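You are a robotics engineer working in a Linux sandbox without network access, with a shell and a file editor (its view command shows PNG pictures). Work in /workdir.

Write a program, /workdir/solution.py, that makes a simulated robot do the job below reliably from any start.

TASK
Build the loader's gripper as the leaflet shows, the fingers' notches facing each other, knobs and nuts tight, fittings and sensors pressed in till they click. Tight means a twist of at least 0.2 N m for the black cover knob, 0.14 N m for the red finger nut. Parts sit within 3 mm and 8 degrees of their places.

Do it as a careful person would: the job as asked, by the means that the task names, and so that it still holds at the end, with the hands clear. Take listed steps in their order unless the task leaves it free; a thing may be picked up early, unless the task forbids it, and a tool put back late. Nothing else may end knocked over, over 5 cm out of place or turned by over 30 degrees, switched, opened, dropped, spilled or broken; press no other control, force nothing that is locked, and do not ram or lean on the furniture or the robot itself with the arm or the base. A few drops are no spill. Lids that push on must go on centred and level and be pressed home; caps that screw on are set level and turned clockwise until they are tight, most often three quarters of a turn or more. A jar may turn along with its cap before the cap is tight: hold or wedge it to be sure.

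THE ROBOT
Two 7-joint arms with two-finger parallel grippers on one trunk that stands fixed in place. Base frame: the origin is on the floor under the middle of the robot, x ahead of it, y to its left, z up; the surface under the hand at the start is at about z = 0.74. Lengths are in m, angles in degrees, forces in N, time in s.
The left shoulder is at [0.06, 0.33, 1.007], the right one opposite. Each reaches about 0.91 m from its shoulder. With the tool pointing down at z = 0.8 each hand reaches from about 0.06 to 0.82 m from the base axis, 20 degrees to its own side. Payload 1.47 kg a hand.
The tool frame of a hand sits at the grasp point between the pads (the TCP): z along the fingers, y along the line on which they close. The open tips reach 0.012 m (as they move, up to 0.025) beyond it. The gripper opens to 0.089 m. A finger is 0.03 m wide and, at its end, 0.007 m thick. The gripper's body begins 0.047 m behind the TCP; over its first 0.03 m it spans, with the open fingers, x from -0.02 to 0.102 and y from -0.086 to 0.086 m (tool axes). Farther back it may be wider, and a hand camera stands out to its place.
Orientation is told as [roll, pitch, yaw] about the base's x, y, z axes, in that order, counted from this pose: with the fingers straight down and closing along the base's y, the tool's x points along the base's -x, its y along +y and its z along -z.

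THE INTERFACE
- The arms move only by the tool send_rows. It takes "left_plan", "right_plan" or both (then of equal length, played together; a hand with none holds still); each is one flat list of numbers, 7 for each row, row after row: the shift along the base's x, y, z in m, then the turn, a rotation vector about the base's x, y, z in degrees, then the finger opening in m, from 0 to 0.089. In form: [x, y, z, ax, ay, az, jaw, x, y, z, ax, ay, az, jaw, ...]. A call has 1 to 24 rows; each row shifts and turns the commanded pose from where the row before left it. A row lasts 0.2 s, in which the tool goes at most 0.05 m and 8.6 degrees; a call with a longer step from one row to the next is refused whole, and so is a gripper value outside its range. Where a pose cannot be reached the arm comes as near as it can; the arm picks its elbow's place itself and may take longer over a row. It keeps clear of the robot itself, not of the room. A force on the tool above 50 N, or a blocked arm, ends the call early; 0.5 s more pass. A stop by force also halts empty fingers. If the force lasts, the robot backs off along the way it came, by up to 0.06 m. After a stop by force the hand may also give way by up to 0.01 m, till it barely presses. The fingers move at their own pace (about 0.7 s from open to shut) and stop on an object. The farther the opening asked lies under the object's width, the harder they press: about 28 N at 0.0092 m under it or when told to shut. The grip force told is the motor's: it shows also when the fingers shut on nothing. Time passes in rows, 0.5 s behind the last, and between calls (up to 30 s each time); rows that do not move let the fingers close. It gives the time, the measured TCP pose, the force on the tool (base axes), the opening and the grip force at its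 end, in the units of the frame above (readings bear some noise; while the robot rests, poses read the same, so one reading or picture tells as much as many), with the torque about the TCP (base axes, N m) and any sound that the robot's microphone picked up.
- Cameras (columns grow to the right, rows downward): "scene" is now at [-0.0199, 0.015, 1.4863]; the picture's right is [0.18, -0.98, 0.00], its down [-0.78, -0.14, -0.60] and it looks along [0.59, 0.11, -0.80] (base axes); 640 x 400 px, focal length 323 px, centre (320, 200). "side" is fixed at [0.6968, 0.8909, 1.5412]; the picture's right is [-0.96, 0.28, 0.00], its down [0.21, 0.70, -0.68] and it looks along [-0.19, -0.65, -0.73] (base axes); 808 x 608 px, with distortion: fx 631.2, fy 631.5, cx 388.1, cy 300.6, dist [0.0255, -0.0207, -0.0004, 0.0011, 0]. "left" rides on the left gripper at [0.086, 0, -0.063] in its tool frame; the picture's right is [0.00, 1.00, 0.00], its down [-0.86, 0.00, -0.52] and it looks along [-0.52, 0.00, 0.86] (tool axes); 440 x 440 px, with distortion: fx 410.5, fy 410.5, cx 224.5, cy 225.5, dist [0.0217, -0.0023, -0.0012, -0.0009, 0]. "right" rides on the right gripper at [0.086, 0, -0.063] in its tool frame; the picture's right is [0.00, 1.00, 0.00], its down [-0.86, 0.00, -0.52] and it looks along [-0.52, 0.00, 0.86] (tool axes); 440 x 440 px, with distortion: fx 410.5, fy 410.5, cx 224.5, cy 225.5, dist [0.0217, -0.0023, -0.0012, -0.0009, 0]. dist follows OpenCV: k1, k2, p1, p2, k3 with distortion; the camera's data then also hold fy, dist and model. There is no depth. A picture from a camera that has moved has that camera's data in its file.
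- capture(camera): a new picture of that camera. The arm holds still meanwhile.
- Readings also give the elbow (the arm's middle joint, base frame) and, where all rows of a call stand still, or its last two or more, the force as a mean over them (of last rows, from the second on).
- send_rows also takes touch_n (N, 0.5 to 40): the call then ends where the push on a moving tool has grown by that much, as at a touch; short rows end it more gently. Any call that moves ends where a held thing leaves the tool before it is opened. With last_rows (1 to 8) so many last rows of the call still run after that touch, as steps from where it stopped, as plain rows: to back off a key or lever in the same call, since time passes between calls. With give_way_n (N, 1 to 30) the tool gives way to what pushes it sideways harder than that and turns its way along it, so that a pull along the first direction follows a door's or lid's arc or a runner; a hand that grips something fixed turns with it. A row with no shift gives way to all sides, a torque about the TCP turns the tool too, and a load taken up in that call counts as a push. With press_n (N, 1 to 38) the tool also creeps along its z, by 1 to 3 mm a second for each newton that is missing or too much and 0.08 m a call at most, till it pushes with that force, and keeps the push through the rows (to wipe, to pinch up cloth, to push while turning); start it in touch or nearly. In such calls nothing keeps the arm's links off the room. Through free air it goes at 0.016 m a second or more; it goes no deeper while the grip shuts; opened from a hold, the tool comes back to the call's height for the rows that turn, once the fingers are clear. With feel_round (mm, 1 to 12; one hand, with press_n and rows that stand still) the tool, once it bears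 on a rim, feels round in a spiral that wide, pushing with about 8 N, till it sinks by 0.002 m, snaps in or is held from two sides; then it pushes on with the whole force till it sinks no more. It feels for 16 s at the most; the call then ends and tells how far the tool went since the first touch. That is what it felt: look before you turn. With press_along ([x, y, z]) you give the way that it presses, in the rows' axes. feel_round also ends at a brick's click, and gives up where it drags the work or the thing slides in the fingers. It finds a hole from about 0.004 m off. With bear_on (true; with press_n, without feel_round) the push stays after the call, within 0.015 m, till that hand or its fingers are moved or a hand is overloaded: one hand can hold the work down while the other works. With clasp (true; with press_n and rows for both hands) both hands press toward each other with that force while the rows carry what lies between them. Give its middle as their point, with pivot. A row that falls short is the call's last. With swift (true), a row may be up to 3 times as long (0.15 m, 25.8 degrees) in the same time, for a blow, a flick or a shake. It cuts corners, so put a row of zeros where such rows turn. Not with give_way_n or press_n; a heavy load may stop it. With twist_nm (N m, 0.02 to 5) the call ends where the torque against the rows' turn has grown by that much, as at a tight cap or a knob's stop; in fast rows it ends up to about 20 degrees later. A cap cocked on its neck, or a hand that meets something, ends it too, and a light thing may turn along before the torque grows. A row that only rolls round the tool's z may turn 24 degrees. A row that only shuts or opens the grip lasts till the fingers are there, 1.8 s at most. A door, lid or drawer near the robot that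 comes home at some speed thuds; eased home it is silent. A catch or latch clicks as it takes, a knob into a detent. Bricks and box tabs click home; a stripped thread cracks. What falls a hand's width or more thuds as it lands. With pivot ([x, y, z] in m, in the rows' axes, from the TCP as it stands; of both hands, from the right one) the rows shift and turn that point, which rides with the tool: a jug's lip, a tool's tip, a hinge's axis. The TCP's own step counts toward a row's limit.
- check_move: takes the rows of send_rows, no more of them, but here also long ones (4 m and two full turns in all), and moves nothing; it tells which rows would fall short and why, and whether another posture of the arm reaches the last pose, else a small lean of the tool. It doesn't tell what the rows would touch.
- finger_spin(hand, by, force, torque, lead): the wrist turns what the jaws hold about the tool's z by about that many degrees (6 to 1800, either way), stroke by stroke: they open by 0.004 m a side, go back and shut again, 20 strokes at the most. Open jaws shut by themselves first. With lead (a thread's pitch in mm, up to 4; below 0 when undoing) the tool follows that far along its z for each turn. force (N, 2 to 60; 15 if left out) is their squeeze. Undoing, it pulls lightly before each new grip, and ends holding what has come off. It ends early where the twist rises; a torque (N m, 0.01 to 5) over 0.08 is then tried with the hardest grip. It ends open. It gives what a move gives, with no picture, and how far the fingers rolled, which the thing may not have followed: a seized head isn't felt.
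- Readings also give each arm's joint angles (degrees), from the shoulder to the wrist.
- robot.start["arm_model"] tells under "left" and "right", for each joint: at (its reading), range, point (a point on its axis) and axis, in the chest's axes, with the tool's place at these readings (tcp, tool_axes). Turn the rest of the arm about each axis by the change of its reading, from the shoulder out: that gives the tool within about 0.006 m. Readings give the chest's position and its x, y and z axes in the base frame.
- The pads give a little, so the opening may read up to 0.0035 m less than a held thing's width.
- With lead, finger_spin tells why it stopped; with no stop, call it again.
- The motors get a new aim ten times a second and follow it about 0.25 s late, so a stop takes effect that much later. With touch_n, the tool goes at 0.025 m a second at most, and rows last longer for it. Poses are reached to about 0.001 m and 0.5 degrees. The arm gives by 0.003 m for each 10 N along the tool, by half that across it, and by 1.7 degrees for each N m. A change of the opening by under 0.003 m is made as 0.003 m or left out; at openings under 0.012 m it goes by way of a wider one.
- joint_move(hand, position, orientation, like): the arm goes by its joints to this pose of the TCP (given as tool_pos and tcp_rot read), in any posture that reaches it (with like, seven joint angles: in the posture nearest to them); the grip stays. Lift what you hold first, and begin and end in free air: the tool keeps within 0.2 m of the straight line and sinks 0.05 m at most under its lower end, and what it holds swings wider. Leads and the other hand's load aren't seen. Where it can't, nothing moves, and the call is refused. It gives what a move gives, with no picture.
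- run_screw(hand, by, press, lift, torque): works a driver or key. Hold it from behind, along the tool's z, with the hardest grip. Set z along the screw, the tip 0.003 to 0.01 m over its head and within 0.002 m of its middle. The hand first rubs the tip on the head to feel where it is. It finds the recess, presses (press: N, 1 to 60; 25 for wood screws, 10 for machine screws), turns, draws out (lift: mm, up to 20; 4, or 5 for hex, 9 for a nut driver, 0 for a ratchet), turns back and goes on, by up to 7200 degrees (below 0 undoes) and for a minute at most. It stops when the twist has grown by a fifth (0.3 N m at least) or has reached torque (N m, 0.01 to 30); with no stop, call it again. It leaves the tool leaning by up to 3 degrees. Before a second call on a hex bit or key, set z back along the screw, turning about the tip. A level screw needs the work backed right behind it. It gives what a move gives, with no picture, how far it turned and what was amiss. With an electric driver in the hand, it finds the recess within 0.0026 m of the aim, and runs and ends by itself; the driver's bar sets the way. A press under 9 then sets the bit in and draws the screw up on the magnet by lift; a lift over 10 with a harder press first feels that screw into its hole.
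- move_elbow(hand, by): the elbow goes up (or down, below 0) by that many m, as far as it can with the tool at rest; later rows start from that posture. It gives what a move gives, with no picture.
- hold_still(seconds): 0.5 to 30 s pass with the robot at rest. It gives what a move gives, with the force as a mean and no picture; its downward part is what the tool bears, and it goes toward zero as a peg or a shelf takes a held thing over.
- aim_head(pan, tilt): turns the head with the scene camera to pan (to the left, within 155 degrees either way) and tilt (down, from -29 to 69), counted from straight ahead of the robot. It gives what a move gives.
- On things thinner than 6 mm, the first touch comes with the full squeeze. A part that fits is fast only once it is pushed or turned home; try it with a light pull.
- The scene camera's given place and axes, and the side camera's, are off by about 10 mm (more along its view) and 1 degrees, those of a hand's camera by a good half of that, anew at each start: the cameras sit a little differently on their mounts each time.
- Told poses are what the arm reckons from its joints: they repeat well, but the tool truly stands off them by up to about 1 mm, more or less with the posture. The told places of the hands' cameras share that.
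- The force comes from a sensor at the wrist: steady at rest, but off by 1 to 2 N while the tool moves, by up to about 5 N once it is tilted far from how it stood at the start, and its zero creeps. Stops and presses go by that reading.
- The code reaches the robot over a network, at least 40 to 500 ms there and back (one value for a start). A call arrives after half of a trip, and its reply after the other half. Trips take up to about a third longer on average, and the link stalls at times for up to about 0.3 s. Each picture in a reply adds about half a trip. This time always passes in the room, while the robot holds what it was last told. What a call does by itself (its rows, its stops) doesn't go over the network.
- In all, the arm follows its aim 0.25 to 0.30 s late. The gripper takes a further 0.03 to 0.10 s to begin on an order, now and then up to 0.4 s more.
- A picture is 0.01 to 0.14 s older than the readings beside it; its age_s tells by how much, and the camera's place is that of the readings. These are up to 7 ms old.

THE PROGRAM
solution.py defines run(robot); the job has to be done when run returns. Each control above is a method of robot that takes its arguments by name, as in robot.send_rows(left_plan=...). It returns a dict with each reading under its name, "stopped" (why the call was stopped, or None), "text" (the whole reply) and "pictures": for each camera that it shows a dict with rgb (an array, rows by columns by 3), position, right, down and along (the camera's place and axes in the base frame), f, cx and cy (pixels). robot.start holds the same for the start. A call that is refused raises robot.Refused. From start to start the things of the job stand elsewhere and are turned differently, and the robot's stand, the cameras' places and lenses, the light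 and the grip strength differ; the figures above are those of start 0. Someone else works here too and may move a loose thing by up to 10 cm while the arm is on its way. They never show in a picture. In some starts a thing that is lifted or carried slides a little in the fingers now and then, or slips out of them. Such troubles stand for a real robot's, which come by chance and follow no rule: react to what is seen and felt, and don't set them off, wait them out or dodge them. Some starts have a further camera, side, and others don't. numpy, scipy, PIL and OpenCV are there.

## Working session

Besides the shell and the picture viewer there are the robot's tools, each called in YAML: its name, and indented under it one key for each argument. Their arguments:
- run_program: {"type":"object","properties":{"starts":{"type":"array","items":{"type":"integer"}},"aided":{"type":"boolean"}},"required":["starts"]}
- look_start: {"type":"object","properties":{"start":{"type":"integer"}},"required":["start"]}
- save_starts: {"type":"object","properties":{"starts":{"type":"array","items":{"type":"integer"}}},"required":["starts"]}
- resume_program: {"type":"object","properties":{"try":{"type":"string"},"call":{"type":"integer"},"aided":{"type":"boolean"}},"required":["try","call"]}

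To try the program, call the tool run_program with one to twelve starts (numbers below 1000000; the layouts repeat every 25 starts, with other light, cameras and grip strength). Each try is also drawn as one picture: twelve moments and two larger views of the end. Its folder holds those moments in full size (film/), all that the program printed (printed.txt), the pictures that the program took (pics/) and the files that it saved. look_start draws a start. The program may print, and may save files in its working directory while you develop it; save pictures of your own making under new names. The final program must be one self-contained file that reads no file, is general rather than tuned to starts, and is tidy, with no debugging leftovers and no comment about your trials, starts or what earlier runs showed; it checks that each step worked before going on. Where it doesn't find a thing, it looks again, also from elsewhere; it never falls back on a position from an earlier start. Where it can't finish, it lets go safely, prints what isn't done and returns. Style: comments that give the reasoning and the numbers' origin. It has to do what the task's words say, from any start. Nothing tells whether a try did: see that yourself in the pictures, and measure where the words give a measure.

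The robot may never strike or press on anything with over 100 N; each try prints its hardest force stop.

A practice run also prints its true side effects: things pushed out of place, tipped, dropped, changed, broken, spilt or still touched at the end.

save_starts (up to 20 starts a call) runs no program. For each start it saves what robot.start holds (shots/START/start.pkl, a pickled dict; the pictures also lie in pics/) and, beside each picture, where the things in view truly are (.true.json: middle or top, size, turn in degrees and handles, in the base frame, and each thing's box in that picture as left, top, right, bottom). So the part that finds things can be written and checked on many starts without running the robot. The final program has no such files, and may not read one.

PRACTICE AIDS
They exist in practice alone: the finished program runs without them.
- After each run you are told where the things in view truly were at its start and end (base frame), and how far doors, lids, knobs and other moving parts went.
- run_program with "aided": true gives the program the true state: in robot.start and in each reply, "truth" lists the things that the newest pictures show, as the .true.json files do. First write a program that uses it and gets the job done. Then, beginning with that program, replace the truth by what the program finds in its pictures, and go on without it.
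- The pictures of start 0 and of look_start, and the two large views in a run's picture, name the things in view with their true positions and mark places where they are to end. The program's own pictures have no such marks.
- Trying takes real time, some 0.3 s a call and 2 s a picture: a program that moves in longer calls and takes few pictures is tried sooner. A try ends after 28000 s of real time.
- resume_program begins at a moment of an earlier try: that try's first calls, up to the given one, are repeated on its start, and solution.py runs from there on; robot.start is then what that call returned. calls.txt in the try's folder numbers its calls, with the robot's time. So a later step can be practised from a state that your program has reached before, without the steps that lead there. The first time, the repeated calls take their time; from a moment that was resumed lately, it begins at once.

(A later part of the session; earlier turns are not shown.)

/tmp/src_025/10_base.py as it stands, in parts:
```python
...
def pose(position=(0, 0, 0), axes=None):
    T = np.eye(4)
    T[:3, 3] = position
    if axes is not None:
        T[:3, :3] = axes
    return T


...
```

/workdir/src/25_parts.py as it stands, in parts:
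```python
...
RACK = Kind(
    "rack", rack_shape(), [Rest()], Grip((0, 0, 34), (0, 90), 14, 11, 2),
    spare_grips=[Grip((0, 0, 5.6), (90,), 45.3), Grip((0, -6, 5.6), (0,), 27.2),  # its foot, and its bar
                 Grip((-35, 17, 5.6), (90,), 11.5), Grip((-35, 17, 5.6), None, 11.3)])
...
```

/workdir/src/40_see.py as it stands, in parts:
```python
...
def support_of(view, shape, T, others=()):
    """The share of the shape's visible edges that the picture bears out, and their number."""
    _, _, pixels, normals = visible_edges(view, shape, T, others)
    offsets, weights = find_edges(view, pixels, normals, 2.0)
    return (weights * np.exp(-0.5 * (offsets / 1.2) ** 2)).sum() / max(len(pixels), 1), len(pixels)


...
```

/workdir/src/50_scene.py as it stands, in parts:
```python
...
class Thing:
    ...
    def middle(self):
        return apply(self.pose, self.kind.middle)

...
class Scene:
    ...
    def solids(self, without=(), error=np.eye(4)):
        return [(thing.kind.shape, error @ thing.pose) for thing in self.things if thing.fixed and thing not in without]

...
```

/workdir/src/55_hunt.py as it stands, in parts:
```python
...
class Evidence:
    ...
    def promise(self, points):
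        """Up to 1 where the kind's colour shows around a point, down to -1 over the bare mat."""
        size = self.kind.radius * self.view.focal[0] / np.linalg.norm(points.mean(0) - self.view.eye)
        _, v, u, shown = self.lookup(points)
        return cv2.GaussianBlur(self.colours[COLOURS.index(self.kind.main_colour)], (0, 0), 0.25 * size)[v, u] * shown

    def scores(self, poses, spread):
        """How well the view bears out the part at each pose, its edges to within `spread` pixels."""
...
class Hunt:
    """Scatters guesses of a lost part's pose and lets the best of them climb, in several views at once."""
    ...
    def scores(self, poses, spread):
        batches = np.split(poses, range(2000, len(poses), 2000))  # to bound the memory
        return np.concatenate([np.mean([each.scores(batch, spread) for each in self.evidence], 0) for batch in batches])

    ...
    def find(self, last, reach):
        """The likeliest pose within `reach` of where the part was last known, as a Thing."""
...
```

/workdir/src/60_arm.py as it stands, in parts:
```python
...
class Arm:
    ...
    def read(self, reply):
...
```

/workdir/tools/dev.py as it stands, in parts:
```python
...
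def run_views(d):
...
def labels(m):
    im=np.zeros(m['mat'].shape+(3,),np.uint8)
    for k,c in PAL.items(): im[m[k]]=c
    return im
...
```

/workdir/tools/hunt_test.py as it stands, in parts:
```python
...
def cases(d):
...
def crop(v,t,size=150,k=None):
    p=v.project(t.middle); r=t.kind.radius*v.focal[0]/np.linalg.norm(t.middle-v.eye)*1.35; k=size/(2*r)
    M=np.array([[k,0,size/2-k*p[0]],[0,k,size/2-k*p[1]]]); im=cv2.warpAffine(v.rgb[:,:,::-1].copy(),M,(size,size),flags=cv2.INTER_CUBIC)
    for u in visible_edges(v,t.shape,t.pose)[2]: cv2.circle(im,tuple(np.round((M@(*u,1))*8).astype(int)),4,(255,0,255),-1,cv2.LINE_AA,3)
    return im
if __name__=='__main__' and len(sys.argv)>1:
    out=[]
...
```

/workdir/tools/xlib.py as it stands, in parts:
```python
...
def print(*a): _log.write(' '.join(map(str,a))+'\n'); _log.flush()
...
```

View /workdir/v/a.png

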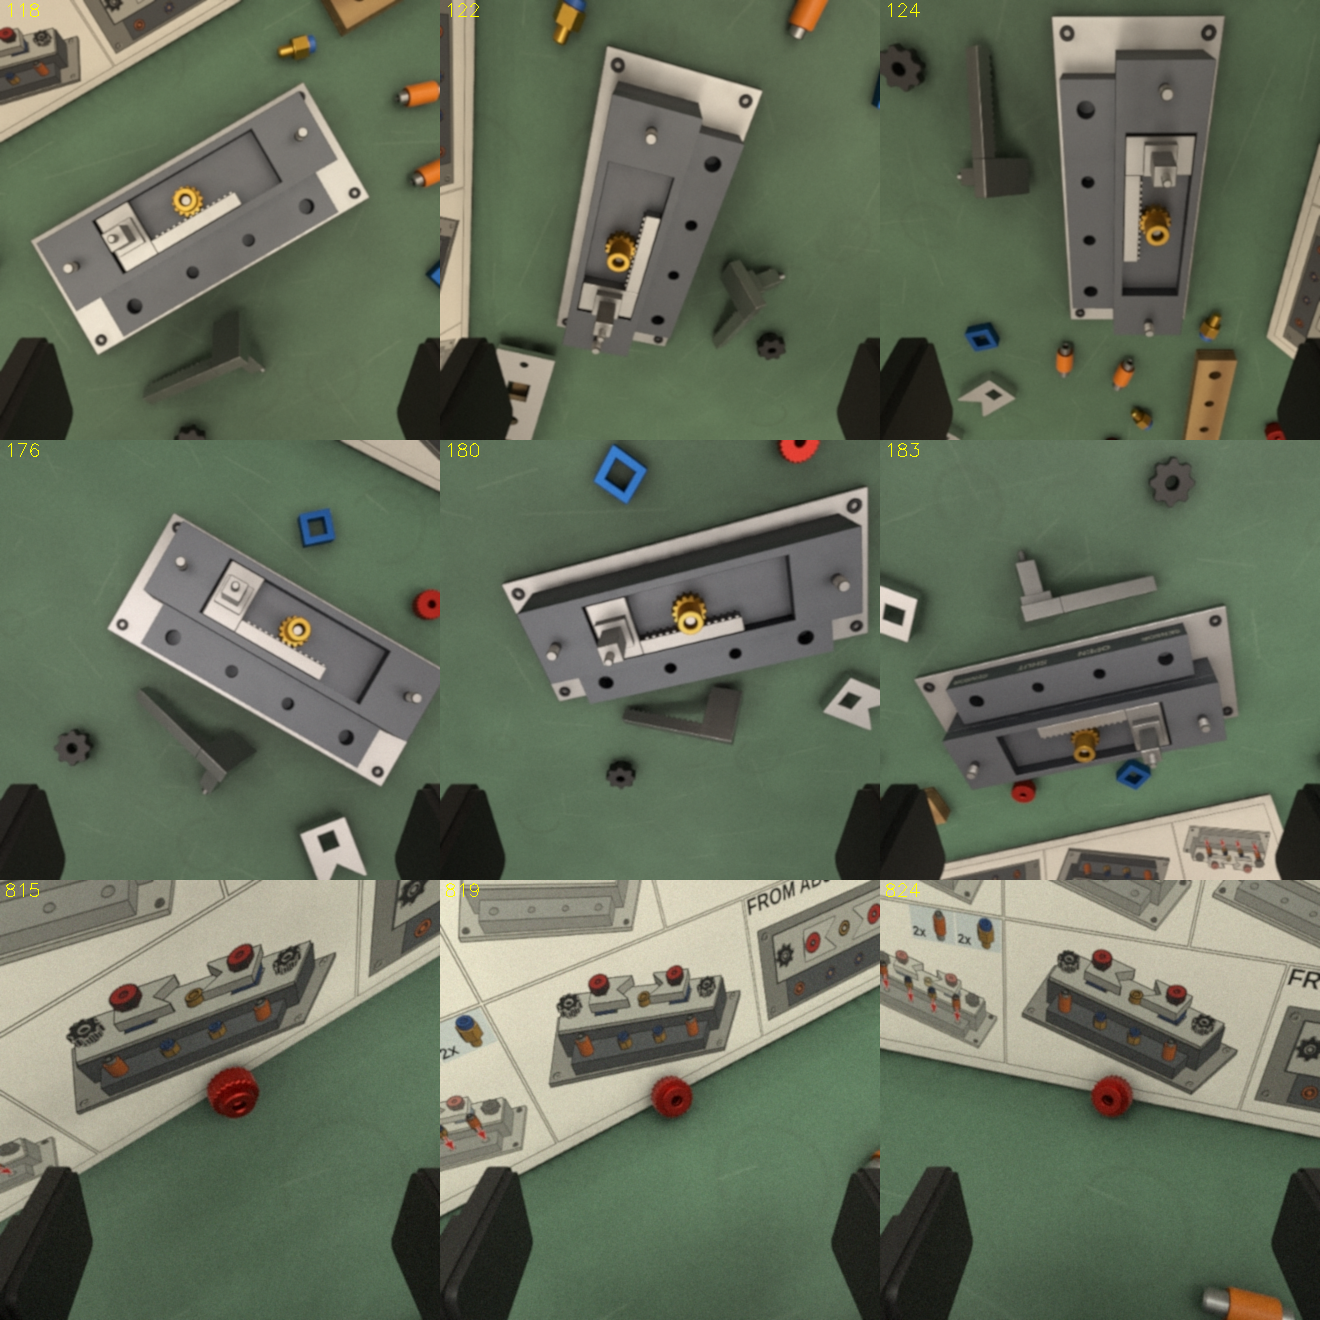

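```bash
cd /workdir && cat src/30_view.py && cat > /tmp/s2.py <<'E'
exec(open('/workdir/tools/dev.py').read())
rows=[]
for d,ns in (('runs/027_start116',[118,122,124]),('runs/027_start118',[176,180,183])):
    vs={v.number:v for v in run_views(d) if v.number in ns}
    rows.append(np.hstack([labels(vs[n].masks) for n in ns]))
cv2.imwrite('v/a.png',np.vstack(rows))
E
python3 /tmp/s2.py
```

```text
# --------------------------------------------------------------------------
# Pictures, and fitting the edges of a shape to them
# --------------------------------------------------------------------------

FAINT = 7.0  # in tone per pixel: grain gives slopes of about 2, a faint edge 6, a plain one over 20
CAMERA = pose((0.086, 0, -0.063), turn((0, -31.1, 0)) @ turn((0, 0, 90)))  # in the tool frame, to some mm


def told_pose(picture):
    u, _, vt = np.linalg.svd(np.array([picture["right"], picture["down"], picture["along"]], float).T)
    return pose(picture["position"], u @ vt)


class View:
    """A picture of a hand's camera, taken at that pose of the tool and with the fingers at `width`."""

    def __init__(self, picture, mount, tool, width):
        self.told, self.tool, self.width = told_pose(picture), tool, width
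        self.focal = np.array([picture["f"], picture.get("fy", picture["f"])])
        self.centre = np.array([picture["cx"], picture["cy"]])
        self.dist = np.array(picture.get("dist", np.zeros(5)), float)
        self.rgb = np.ascontiguousarray(picture["rgb"])
        # The square root evens out contrast between dark and bright parts.
        self.tone = cv2.GaussianBlur(np.sqrt(self.rgb.astype(np.float32) * 255), (0, 0), 0.6)
        self.remount(mount)

    def remount(self, mount):
        """`mount` corrects the camera's told pose."""
        self.pose = self.told @ mount
        fingers = np.zeros(self.rgb.shape[:2], np.uint8)
        for box in finger_boxes(self.width):
            pixels = self.project(apply(self.tool, box_corners(box)))
            cv2.fillConvexPoly(fingers, cv2.convexHull(np.round(pixels).astype(np.int32)), 1)
        self.blocked = grown(fingers, 2)  # the pixels behind the hand's own fingers

    @property
    def eye(self):
        return self.pose[:3, 3]

    def masks(self):
        return colour_masks(self.rgb)

    def contrast(self):
        """For each of eight directions, how plainly (up to 1) an edge that faces that way shows."""
        dy, dx = np.gradient(self.tone, axis=(0, 1))
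        slopes = np.array([((dx * c + dy * s) ** 2).sum(2) for c, s in polar(1.0, np.arange(8) * 22.5)], np.float32)
        plain = (slopes - np.roll(slopes, 4, 0)) / (slopes + np.roll(slopes, 4, 0) + FAINT ** 2) * ~self.blocked
        return np.array([cv2.GaussianBlur(layer, (0, 0), 1.0) for layer in plain])

    def project(self, points, camera=None):
        local = apply(inverse(self.pose if camera is None else camera), points)
        xy = np.clip(local[..., :2] / np.maximum(local[..., 2:], 0.01), -1.5, 1.5)
        x, y = xy[..., 0], xy[..., 1]
        k1, k2, p1, p2, k3 = self.dist
        r2 = x * x + y * y
        gain = 1 + r2 * (k1 + r2 * (k2 + r2 * k3))
        bent = np.stack([x * gain + 2 * p1 * x * y + p2 * (r2 + 2 * x * x),
                         y * gain + 2 * p2 * x * y + p1 * (r2 + 2 * y * y)], -1)
        return bent * self.focal + self.centre

    def on_level(self, pixels, z):
        """Where the rays through these pixels meet the level z."""
        K = np.array([[self.focal[0], 0, self.centre[0]], [0, self.focal[1], self.centre[1]], [0, 0, 1]])
        xy = cv2.undistortPoints(np.asarray(pixels, float).reshape(-1, 1, 2), K, self.dist).reshape(-1, 2)
        rays = np.c_[xy, np.ones(len(xy))] @ self.pose[:3, :3].T
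        return self.eye + rays * ((z - self.eye[2]) / np.minimum(rays[:, 2:], -0.01))

    def shows(self, pixels, border=3):
        height, width = self.blocked.shape
        u, v = np.moveaxis(np.round(pixels).astype(int), -1, 0)
        inside = (u >= border) & (u < width - border) & (v >= border) & (v < height - border)
        return inside & ~self.blocked[np.clip(v, 0, height - 1), np.clip(u, 0, width - 1)]

    def sample(self, image, pixels):
        pixels = pixels.astype(np.float32)
        return cv2.remap(image, pixels[..., 0], pixels[..., 1], cv2.INTER_LINEAR, borderMode=cv2.BORDER_REPLICATE)


def facing(normals):
    """Which layer of a view's contrast belongs to each edge normal."""
    return np.round(np.degrees(np.arctan2(normals[..., 1], normals[..., 0])) / 22.5).astype(int) % 8


RAY_STEPS = np.r_[np.arange(0.7, 8, 0.8), np.arange(8, 70, 2.5)] * MM


def rays_to(eye, points):
    return points[:, None] + unit(eye - points)[:, None] * RAY_STEPS[:, None]


def visible_edges(view, shape, T, others=()):
    """Edge points of the shape at pose T that the view shows, with their normals in the picture."""
    eye = apply(inverse(T), view.eye)
    points, tangents = shape.edges(eye)
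    pixels = view.project(apply(T, points))
    along = view.project(apply(T, points + tangents * MM)) - pixels
    seen = view.shows(pixels) & (np.linalg.norm(along, axis=1) > 0.25)
    rays = rays_to(eye, points[seen])
    hidden = shape.contains(rays).any(1)
    for other, other_pose in others:
        hidden |= other.contains(apply(inverse(other_pose) @ T, rays)).any(1)
    seen[seen] = ~hidden
    return seen, points[seen], pixels[seen], unit(along[seen][:, ::-1] * (1, -1))


def find_edges(view, pixels, normals, reach):
    """For each point, the offset along its normal to the likeliest edge, and a weight of 0 to 1."""
    if not len(pixels):
        return np.zeros(0), np.zeros(0)
    offsets = np.arange(-np.ceil(reach) - 1.5, np.ceil(reach) + 2, 0.5)
    lines = pixels[:, None] + normals[:, None] * offsets[:, None]
    sideways = normals[:, None, ::-1] * (1, -1)
    profile = sum(view.sample(view.tone, lines + k * sideways) for k in (-1, 0, 1)) / 3
    slope = np.linalg.norm(profile[:, 2:] - profile[:, :-2], axis=2)
    offsets = offsets[1:-1]
    before, middle, after = slope[:, :-2], slope[:, 1:-1], slope[:, 2:]
    strength = middle ** 2 / (middle ** 2 + FAINT ** 2)
    merit = (middle >= before) * (middle > after) * strength * middle ** 0.3
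    merit *= np.exp(-0.5 * (offsets[1:-1] / (0.7 * reach)) ** 2)
    rows, best = np.arange(len(pixels)), merit.argmax(1)
    a, b, c = before[rows, best], middle[rows, best], after[rows, best]
    found = offsets[1:-1][best] + 0.25 * np.clip((a - c) / np.minimum(a - 2 * b + c, -1e-6), -1, 1)
    clear = view.shows(pixels + normals * found[:, None])
    return found, strength[rows, best] * (merit[rows, best] > 0) * clear


def tip_reach(width):
    """How far the fingertips stand beyond the TCP: they swing on links 55 mm long."""
    return (np.sqrt(55.0 ** 2 - (width / MM / 2 - 9) ** 2) - 29.8) * MM


def finger_boxes(width):
    """(low, high) corners, in the tool frame, of the boxes that make up the two fingers."""
    tip, pad = tip_reach(width) / MM, width / MM / 2
    boxes = [((-15.5, pad, tip - 42), (15.5, pad + 7, tip)),
             ((-10, pad + 7, tip - 42), (10, pad + 14, tip - 10)),
             ((-14, pad + 2, tip - 56), (14, pad + 21, tip - 37))]
    return [np.array(box) * (1, side, 1) * MM for box in boxes for side in (-1, 1)]


def box_corners(box):
    return np.array(list(itertools.product(*box.T)))
```

View /workdir/v/a.png

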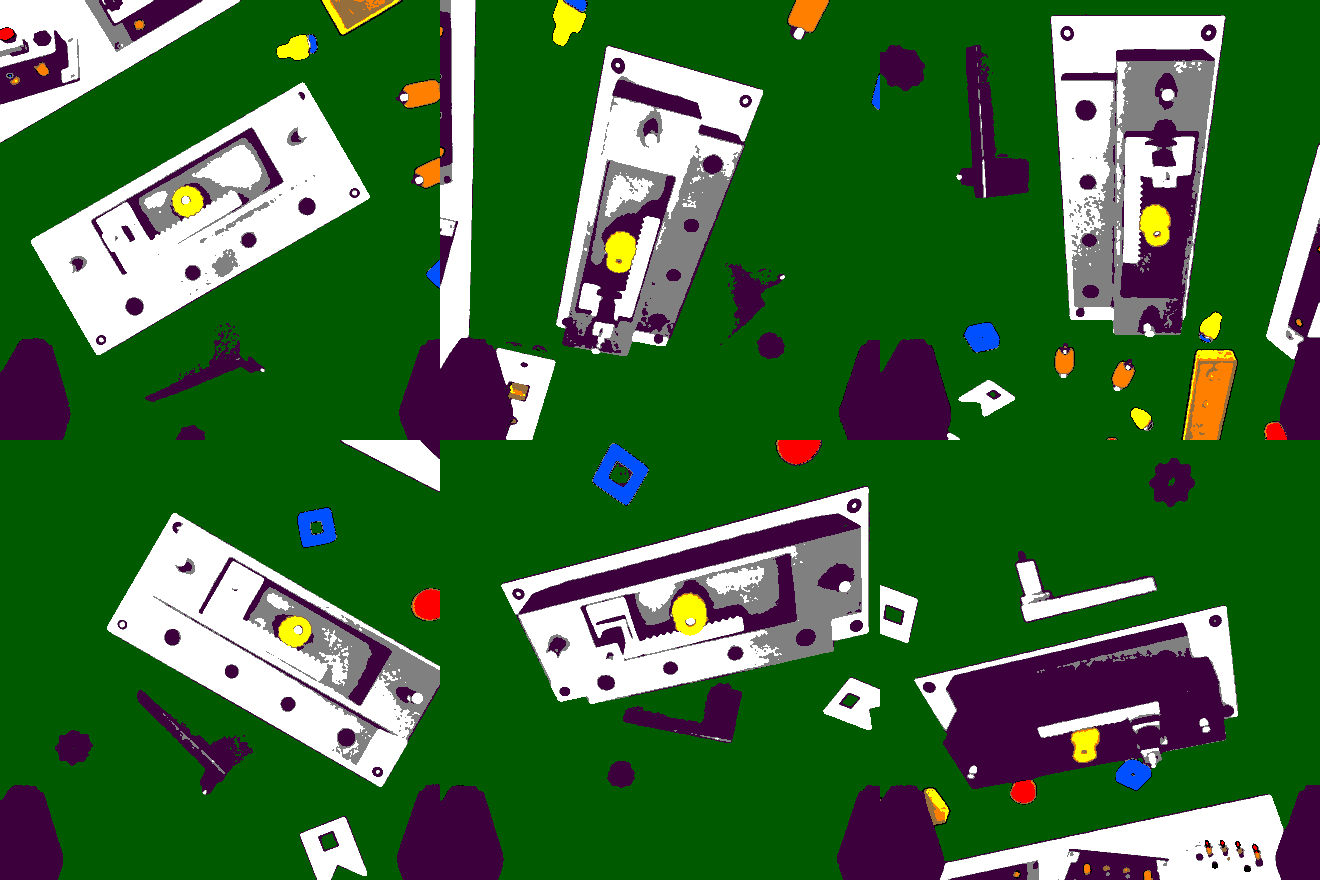

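```bash
cd /workdir && cat src/40_see.py; grep -n "COLOURS" src/*.py | head -20
```

```text
def edge_slopes(view, points, normals, frame):
    """Pixels that each edge point moves along its normal, per mm and degree that `frame` moves."""
    pixels = view.project(points)
    moved = [view.project(apply(nudged(frame, 0.01 * step) @ inverse(frame), points)) for step in np.eye(6)]
    return ((np.array(moved) - pixels) * normals).sum(2).T / 0.01


def robust_step(slopes, offsets, weights, reach, so_far, slack):
    """One least-squares step that discounts stray edges and stays within about `slack` of the guess."""
    free = slack > 0
    slopes = slopes * free
    prior = np.diag(1 / np.where(free, slack, 1.0) ** 2)
    step = np.zeros(len(slack))
    # Neighbouring points err alike, so all together count as 40 that are good to a pixel.
    weights = weights * min(1.0, 40 / max(weights.sum(), 1.0))
    for _ in range(6):
        w = weights / (1 + ((offsets - slopes @ step) / (0.35 * reach)) ** 2)
        step = np.linalg.solve(slopes.T @ (slopes * w[:, None]) + prior, slopes.T @ (w * offsets) - prior @ so_far)
    return step


def support_of(view, shape, T, others=()):
    """The share of the shape's visible edges that the picture bears out, and their number."""
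    _, _, pixels, normals = visible_edges(view, shape, T, others)
    offsets, weights = find_edges(view, pixels, normals, 2.0)
    return (weights * np.exp(-0.5 * (offsets / 1.2) ** 2)).sum() / max(len(pixels), 1), len(pixels)


def fit(view, shape, T, frame, slack, reach, others=()):
    """Moves a shape from pose T onto its edges in the view.

    `slack` tells how far it may be off, in mm along and degrees about the axes
    of `frame`; `reach` is how far (m) edges are first searched for.
    """
    six, local = np.zeros(6), inverse(frame) @ T
    first = reach * view.focal[0] / np.linalg.norm(frame[:3, 3] - view.eye)
    for reach in np.r_[np.geomspace(max(first, 2.0), 2.0, 5), 1.5, 1.5]:
        _, points, pixels, normals = visible_edges(view, shape, T, others)
        slopes = edge_slopes(view, apply(T, points), normals, nudged(frame, six))
        six += robust_step(slopes, *find_edges(view, pixels, normals, reach), reach, six, np.array(slack, float))
        T = nudged(frame, six) @ local
    return T


def slides(view, shape, T, reach, depths=(0,)):
    """The few shifts, up to `reach` across the line of sight and by one of the `depths`
    along it, that lay most of a shape's edges on edges."""
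    found = []
    for depth in depths:
        moved = shifted(T, depth * view.pose[:3, 2])
        _, points, pixels, normals = visible_edges(view, shape, moved)
        if len(points):
            pixel = (apply(moved, points.mean(0)) - view.eye) @ view.pose[:3, 2] / view.focal[0]
            n = int(np.ceil(reach / pixel))
            layers = np.pad(view.contrast, ((0, 0), (n, n), (n, n)))
            score = sum(layers[k, v:v + 2 * n + 1, u:u + 2 * n + 1]
                        for k, (u, v) in zip(facing(normals), np.round(pixels).astype(int))) / len(points)
            found += [(score[v, u], view.pose[:3, :3] @ ((u - n) * pixel, (v - n) * pixel, depth))
                      for v, u in np.argwhere(score == ndimage.maximum_filter(score, 5))]
    return [shift for _, shift in sorted(found, key=lambda entry: -entry[0])[:3]]


def best_fit(view, shape, T, frame, slack, reach, starts, others=()):
    """Fits from several first guesses (nudges of `frame`); gives the best support and its pose."""
    fits = []
    for six in starts:
        moved = nudged(frame, six)
        found = fit(view, shape, moved @ inverse(frame) @ T, moved, slack, reach, others)
        fits.append((support_of(view, shape, found, others)[0], found))
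    best = max(support for support, _ in fits)
    return next(entry for entry in fits if entry[0] > best - 0.02)  # among equals, the earlier guess


# --------------------------------------------------------------------------
# Finding things by colour and outline
# --------------------------------------------------------------------------

def colour_masks(rgb):
    """Sorts pixels by colour. Logarithms, taken relative to the green mat, cancel the
    brightness and colour cast of the camera. The limits lie halfway between the kit's colours:
    by hue (degrees), depth (distance from grey) and shade (against the mat)."""
    red, green, blue = np.moveaxis(np.log(cv2.GaussianBlur(rgb.astype(np.float32), (0, 0), 0.7) + 6), -1, 0)
    u, v = red - green, blue - green
    mat = (u + v < -0.2) & (np.abs(u - v) < 0.4) & (green > 3.6)
    if mat.sum() < 500:
        raise Trouble("the mat is out of sight")
    for _ in range(2):
        u0, v0 = np.median(u[mat]), np.median(v[mat])
        mat = np.hypot(u - u0, v - v0) < 0.13
    shade = green - np.median(green[mat])
    u, v = u - u0 - 0.23, v - v0 - 0.17  # grey lies this far from the mat's green
    depth, hue = np.hypot(u, v), np.degrees(np.arctan2(v, u))
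    grey = (depth < 0.17) & ~mat
    return {
        "mat": mat,
        "grey": grey | (depth < 0.3) & (hue > 45) & ~mat,  # the body's slate is a little blue
        "light": grey & (shade > 0),
        "dark": grey & (shade < -0.1) | (shade < -1.1) & (depth < 0.35),
        "red": (depth > 0.35) & (hue > -28) & (hue < 20),
        "orange": (depth > 0.4) & (hue > -67) & (hue <= -28),
        "brass": ((depth > 0.35) | (depth > 0.12) & (shade > 0.3)) & (hue > -105) & (hue <= -67),  # glare pales it
        "blue": (depth > 0.35) & (hue > 105),
        "wood": (depth > 0.17) & (depth < 0.7) & (hue > -85) & (hue < -30),
    }


def disc(radius):
    size = 2 * int(round(radius)) + 1
    return cv2.getStructuringElement(cv2.MORPH_ELLIPSE, (size, size))


def grown(mask, radius):
    return cv2.dilate(mask.astype(np.uint8), disc(radius)) > 0


def silhouette(view, kind, T, margin):
    """The pixels that a thing covers, and `margin` pixels around."""
    mask = np.zeros(view.blocked.shape, np.uint8)
    pixels = np.round(view.project(apply(T, kind.skin))).astype(int)
    inside = ((pixels >= 0) & (pixels < mask.shape[::-1])).all(1)
    mask[pixels[inside, 1], pixels[inside, 0]] = 1
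    gap = kind.grain * view.focal[0] / np.linalg.norm(apply(T, kind.middle) - view.eye)
    return grown(mask, margin + 0.7 * gap)


class Finder:
    """Slides drawings of a kind, in each rest and yaw, over the patches of its colour."""

    MARGIN = 60  # pixels of unseen space around the picture, so that things on its border can match

    def __init__(self, view, kind, level, ignored):
        self.view, self.kind, self.level = view, kind, level
        masks = view.masks
        metres_per_pixel = (view.eye[2] - level) / view.focal[0]
        self.scale = min(1.0, metres_per_pixel / (1.5 * kind.grain))
        self.pixel = metres_per_pixel / self.scale
        seen = ~view.blocked & ~ignored
        self.own = [COLOURS[c] for c in np.unique(kind.colours)]
        self.inner = {name: self.shrunk(seen * (2.0 * masks[name] - 1)) for name in self.own}
        # Around a thing lies mat. Its own colour there speaks most against it.
        self.outer = self.shrunk(seen * (0.7 * ~masks["mat"] + 0.6 * masks[kind.main_colour] - 0.4)) + 0.4
        self.patches = self.shrunk(seen & masks[kind.main_colour]) > 0.5

    def shrunk(self, image):
        small = cv2.resize(image.astype(np.float32), None, fx=self.scale, fy=self.scale, interpolation=cv2.INTER_AREA)
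        return np.pad(small, self.MARGIN)

    def to_small(self, pixels):
        return (pixels + 0.5) * self.scale - 0.5 + self.MARGIN

    def to_level(self, small, z):
        return self.view.on_level((np.array(small) - self.MARGIN + 0.5) / self.scale - 0.5, z)[0]

    def score_map(self, T, colours, window):
        """Scores (1 at best) for shifts of the drawing that keep its middle inside the window."""
        points = apply(T, self.kind.skin)
        order = np.argsort(points[:, 2])
        pixels = np.round(self.to_small(self.view.project(points[order]))).astype(int)
        blur = 2 if self.scale > 0.75 else 1  # colours bleed by a pixel or two
        rim = int(np.ceil(3 * MM / self.pixel)) + blur
        corner = pixels.min(0) - rim
        drawing = np.zeros((pixels.max(0) + rim + 1 - corner)[::-1], np.uint8)
        drawing[pixels[:, 1] - corner[1], pixels[:, 0] - corner[0]] = colours[order]
        halo = grown(drawing, rim) & ~grown(drawing, blur)
        middle = self.to_small(self.view.project(apply(T, self.kind.middle))) - corner
        left, top = np.maximum(window[0] - middle, 0).astype(int)
        right, bottom = (window[1] - middle + drawing.shape[::-1] + 1).astype(int)
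        if min(np.array(self.outer[top:bottom, left:right].shape) - drawing.shape) < 0:
            return np.zeros((1, 1)), middle

        def overlap(image, mask):
            return cv2.matchTemplate(image[top:bottom, left:right], mask.astype(np.float32), cv2.TM_CCORR)

        score = sum(overlap(self.inner[name], drawing == COLOURS.index(name)) for name in self.own)
        score = score / (drawing > COLOURS.index("any")).sum() - overlap(self.outer, halo) / halo.sum()
        return score, middle + (left, top)

    def best_in(self, window, rest):
        kind = self.kind
        spot = self.to_level(window.mean(0), self.level)
        # Bare metal mirrors the mat, except on faces that look up.
        colours = kind.colours.copy()
        covered = kind.shape.contains(kind.skin + rest.axes[2] * kind.grain)
        colours[covered & (colours == COLOURS.index("light"))] = COLOURS.index("any")
        step = min(15.0, np.degrees(5.5 * MM / kind.radius))
        best = (-1.0, None)
        for yaw in np.linspace(0, rest.period, max(1, int(rest.period / step)), endpoint=False):
            T = kind.lying(rest, *spot[:2], self.level, yaw)
            scores, origin = self.score_map(T, colours, window)
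            if scores.max() > best[0]:
                peak = origin + np.unravel_index(scores.argmax(), scores.shape)[::-1]
                found = self.to_level(peak, apply(T, kind.middle)[2])
                best = (float(scores.max()), kind.lying(rest, *found[:2], self.level, yaw))
        return best

    def candidates(self):
        """(score, rest, pose) for each patch of the right colour and size."""
        _, _, stats, _ = cv2.connectedComponentsWithStats(grown(self.patches, 1).astype(np.uint8))
        least = 0.35 * (self.kind.radius / self.pixel) ** 2
        for x, y, width, height, area in stats[1:]:
            if area > least and max(width, height) > 0.5 * self.kind.radius / self.pixel:
                for rest in self.kind.rests:
                    score, T = self.best_in(np.array([(x, y), (x + width, y + height)]), rest)
                    if T is not None:
                        yield score, rest, T
src/20_shape.py:7:COLOURS = ("none", "any", "mat", "grey", "light", "dark", "red", "orange", "brass", "blue", "wood")
src/20_shape.py:159:                colours[solid.contains(points)] = COLOURS.index(solid.colour)
src/25_parts.py:51:        self.main_colour = COLOURS[np.bincount(self.colours).argmax()]
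src/40_see.py:140:        self.own = [COLOURS[c] for c in np.unique(kind.colours)]
src/40_see.py:176:        score = sum(overlap(self.inner[name], drawing == COLOURS.index(name)) for name in self.own)
src/40_see.py:177:        score = score / (drawing > COLOURS.index("any")).sum() - overlap(self.outer, halo) / halo.sum()
src/40_see.py:186:        colours[covered & (colours == COLOURS.index("light"))] = COLOURS.index("any")
src/55_hunt.py:57:        self.colours = np.zeros((len(COLOURS), *known.shape), np.float32)
src/55_hunt.py:59:            name = COLOURS[index]
src/55_hunt.py:61:            expected = (known == index) | (known == COLOURS.index("grey")) & (name in ("light", "dark"))
src/55_hunt.py:78:        return cv2.GaussianBlur(self.colours[COLOURS.index(self.kind.main_colour)], (0, 0), 0.25 * size)[v, u] * shown
```

```bash
cd /workdir && cat > /tmp/s3.py <<'E'
exec(open('/workdir/tools/hunt_test.py').read().replace("if __name__=='__main__'","if 0"))
ims=[]
for d,c in (('runs/027_start116',(.5,.15,.76)),('runs/027_start118',(.5,-.02,.76))):
    sc,views,last,reach=next((x for x in cases(d) if x[2].kind is RACK))
    H=Hunt(sc,last.kind,views)
    t0=time.time(); f=H.find(last,reach)
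    print('far',f.merit,f.middle,[H.scores(f.pose[None],s) for s in (3,1,0)],time.time()-t0)
    l2=Thing(RACK,pose(np.array(c)-RACK.middle))
    g=H.find(l2,0.05)
    print('near',g.merit,g.middle,g.pose[2,:3],[H.scores(g.pose[None],s) for s in (3,1,0)],[support_of(v,g.shape,g.pose,sc.solids()) for v in views])
    ims.append(np.hstack([crop(v,t,200) for t in (f,g) for v in views]))
    print('promise',[e.promise(g.middle[None]) for e in H.evidence])
cv2.imwrite('v/a.png',np.vstack(ims))
E
python3 /tmp/s3.py
```

```text
far 0.6271972254535144 [0.62  0.119 0.809] [array([0.356]), array([0.022]), array([-0.076])] 6.832021951675415
near 0.4968959974828133 [0.488 0.159 0.742] [ 0.379  0.795 -0.473] [array([0.627]), array([0.525]), array([0.48])] [(np.float64(0.45352376247104254), 504), (np.float64(0.5217164271425412), 522), (np.float64(0.5551116994095588), 409)]
promise [array([-0.233], dtype=float32), array([0.102], dtype=float32), array([-0.033], dtype=float32)]
far 0.4212197812207673 [ 0.665 -0.147  0.826] [array([0.248]), array([0.202]), array([0.177])] 7.0510454177856445
near 0.5714965049908769 [ 0.496 -0.022  0.742] [ 0.384  0.8   -0.461] [array([1.095]), array([0.985]), array([0.917])] [(np.float64(0.4796831739522407), 475), (np.float64(0.6125596626710084), 405), (np.float64(0.65870134398816), 506)]
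promise [array([-0.216], dtype=float32), array([-0.21], dtype=float32), array([-0.61], dtype=float32)]
```

```bash
cd /workdir && for d in runs/*/; do if [ -f $d/hunts.pkl ]; then echo -n "$d:$(grep -c 'HUNT' $d/log.txt) "; fi; done; echo; du -sh runs; df -h /workdir | tail -1; cat src/20_shape.py | sed -n 1,175p
```

```text
runs/020_start50/:30 runs/020_start51/:38 runs/020_start54/:20 runs/020_start65/:20 runs/020_start71/:18 runs/020_start73/:17 runs/020_start74/:32 runs/021_start78/:2 runs/021_start82/:7 runs/021_start90/:2 runs/021_start98/:3 runs/025_start100/:3 runs/025_start104/:4 runs/025_start108/:2 runs/025_start82/:9 runs/025_start98/:5 runs/025_start99/:7 runs/026_start103/:1 runs/027_start110/:68 runs/027_start111/:18 runs/027_start113/:23 runs/027_start114/:18 runs/027_start115/:10 runs/027_start116/:8 runs/027_start118/:11 runs/027_start119/:19 
3.0G	runs
/dev/vda        252G  4.7G   77G   6% /


# --------------------------------------------------------------------------
# Shapes: stacks of prisms and cylinders, given in mm
# --------------------------------------------------------------------------

COLOURS = ("none", "any", "mat", "grey", "light", "dark", "red", "orange", "brass", "blue", "wood")


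def rect(x0, x1, y0, y1):
    return np.array([[x0, y0], [x1, y0], [x1, y1], [x0, y1]], float)


def square(side):
    return rect(-side / 2, side / 2, -side / 2, side / 2)


def polar(radii, angles):
    a = np.radians(angles)
    return np.c_[radii * np.cos(a), radii * np.sin(a)]


def level_ways(bearings):
    return np.c_[polar(1.0, np.array(bearings, float)), np.zeros(len(bearings))]


def in_polygon(corners, x, y):
    inside = np.zeros(x.shape, bool)
    for (ax, ay), (bx, by) in zip(corners, np.roll(corners, -1, 0)):
        if ay != by:
            inside ^= ((ay > y) != (by > y)) & (x < ax + (y - ay) * (bx - ax) / (by - ay))
    return inside


class Solid:
    """A prism (corners) or a cylinder (centre and radius) along z; without a colour, a hole."""

    def __init__(self, outline, radius, z0, z1, colour):
        self.outline, self.radius, self.colour = outline, radius, colour
        low, high = (outline.min(0), outline.max(0)) if radius is None else (outline - radius, outline + radius)
        self.low, self.high = np.r_[low, z0], np.r_[high, z1]

    def contains(self, points):
        x, y, z = np.moveaxis(points, -1, 0)
        (x0, y0, z0), (x1, y1, z1) = self.low, self.high
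        hit = (z > z0) & (z < z1) & (x > x0) & (x < x1) & (y > y0) & (y < y1)
        if self.radius is None:
            hit[hit] = in_polygon(self.outline, x[hit], y[hit])
        else:
            hit[hit] = np.hypot(x[hit] - self.outline[0], y[hit] - self.outline[1]) < self.radius
        return hit


class Shape:
    """A solid, and points along those of its edges that show in a picture.

    `show` names the edges to use: t(op), b(ottom) and s(ides).
    """

    def __init__(self, step=1.5):
        self.step = step
        self.colour = "light"
        self.solids = []
        self.points = np.zeros((0, 3))
        self.tangents = np.zeros((0, 3))
        self.limbs = []

    def paint(self, colour):
        """Sets the colour of the solids that follow."""
        self.colour = colour
        return self

    def count(self, length):
        return max(1, int(round(length / self.step)))

    def add_edge(self, points, tangents):
        self.points = np.r_[self.points, points * MM]
        self.tangents = np.r_[self.tangents, np.broadcast_to(tangents, points.shape)]

    def line(self, a, b):
        a, b = np.array(a, float), np.array(b, float)
        n = self.count(np.linalg.norm(b - a))
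        self.add_edge(a + np.outer((np.arange(n) + 0.5) / n, b - a), unit(b - a))
        return self

    def ring(self, radius, z, at=(0, 0)):
        n = max(12, self.count(2 * np.pi * radius))
        spokes = polar(1.0, np.arange(n) * 360 / n)
        self.add_edge(np.c_[at + radius * spokes, np.full(n, z)],
                      np.c_[-spokes[:, 1], spokes[:, 0], np.zeros(n)])
        return self

    def prism(self, corners, z0, z1, show="t", hole=False):
        self.solids.append(Solid(corners * MM, None, z0 * MM, z1 * MM, None if hole else self.colour))
        for a, b in zip(corners, np.roll(corners, -1, 0)):
            for key, z in (("t", z1), ("b", z0)):
                if key in show:
                    self.line((*a, z), (*b, z))
            if "s" in show:
                self.line((*a, z0), (*a, z1))
        return self

    def cylinder(self, radius, z0, z1, show="t", hole=False, at=(0, 0)):
        centre = np.array(at, float) * MM
        self.solids.append(Solid(centre, radius * MM, z0 * MM, z1 * MM, None if hole else self.colour))
        for key, z in (("t", z1), ("b", z0)):
            if key in show:
                self.ring(radius, z, at)
        if "s" in show:
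            n = self.count(z1 - z0)
            self.limbs.append((centre, radius * MM, (z0 + (z1 - z0) * (np.arange(n) + 0.5) / n) * MM))
        return self

    def edges(self, eye):
        """Edge points and tangents; the outline of a cylinder depends on the eye."""
        points, tangents = [self.points], [self.tangents]
        for centre, radius, heights in self.limbs:
            to_eye = eye[:2] - centre
            bearing = np.degrees(np.arctan2(to_eye[1], to_eye[0]))
            half = np.degrees(np.arccos(min(1.0, radius / np.linalg.norm(to_eye))))
            for xy in centre + polar(radius, [bearing - half, bearing + half]):
                points.append(np.c_[np.tile(xy, (len(heights), 1)), heights])
                tangents.append(np.tile(UP, (len(heights), 1)))
        return np.concatenate(points), np.concatenate(tangents)

    def contains(self, points):
        inside = np.zeros(points.shape[:-1], bool)
        for solid in self.solids:
            inside = inside | solid.contains(points) if solid.colour else inside & ~solid.contains(points)
        return inside

    def bounds(self):
        solids = [solid for solid in self.solids if solid.colour]
        return np.array([np.min([s.low for s in solids], 0), np.max([s.high for s in solids], 0)])

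    def with_all_edges(self):
        """The same solid for a part that may lie any way up."""
        twin, (low, high) = Shape(self.step), self.bounds()
        for solid in self.solids:
            z0, z1 = max(solid.low[2], low[2] - 0.01 * MM) / MM, min(solid.high[2], high[2] + 0.01 * MM) / MM
            hole = not solid.colour
            show = "tb" if hole or len(solid.outline) > 8 else "tbs"
            if solid.radius is None:
                twin.prism(solid.outline / MM, z0, z1, show, hole)
            else:
                twin.cylinder(solid.radius / MM, z0, z1, show, hole, solid.outline / MM)
        return twin

    def skin(self, step):
        """Points of a grid that lie just under the surface, and their colours."""
        faces = np.array([(s.low + 0.1 * MM, s.high - 0.1 * MM) for s in self.solids if s.colour]).reshape(-1, 3)
        spans = [np.union1d(np.arange(at.min(), at.max(), step), at) for at in faces.T]
        grid = np.stack(np.meshgrid(*spans, indexing="ij"), -1)
        inside = self.contains(grid)
        points = grid[inside & ~ndimage.binary_erosion(inside)]
        colours = np.zeros(len(points), int)
        for solid in self.solids:
            if solid.colour:
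                colours[solid.contains(points)] = COLOURS.index(solid.colour)
        return points, colours


class Stack:
    """Shapes at fixed poses, which are fitted as one."""

    def __init__(self, members):
        self.members = members

    def edges(self, eye):
        edges = [(T, *shape.edges(apply(inverse(T), eye))) for shape, T in self.members]
        return (np.concatenate([apply(T, points) for T, points, _ in edges]),
                np.concatenate([tangents @ T[:3, :3].T for T, _, tangents in edges]))

    def contains(self, points):
        return np.any([shape.contains(apply(inverse(T), points)) for shape, T in self.members], 0)
```

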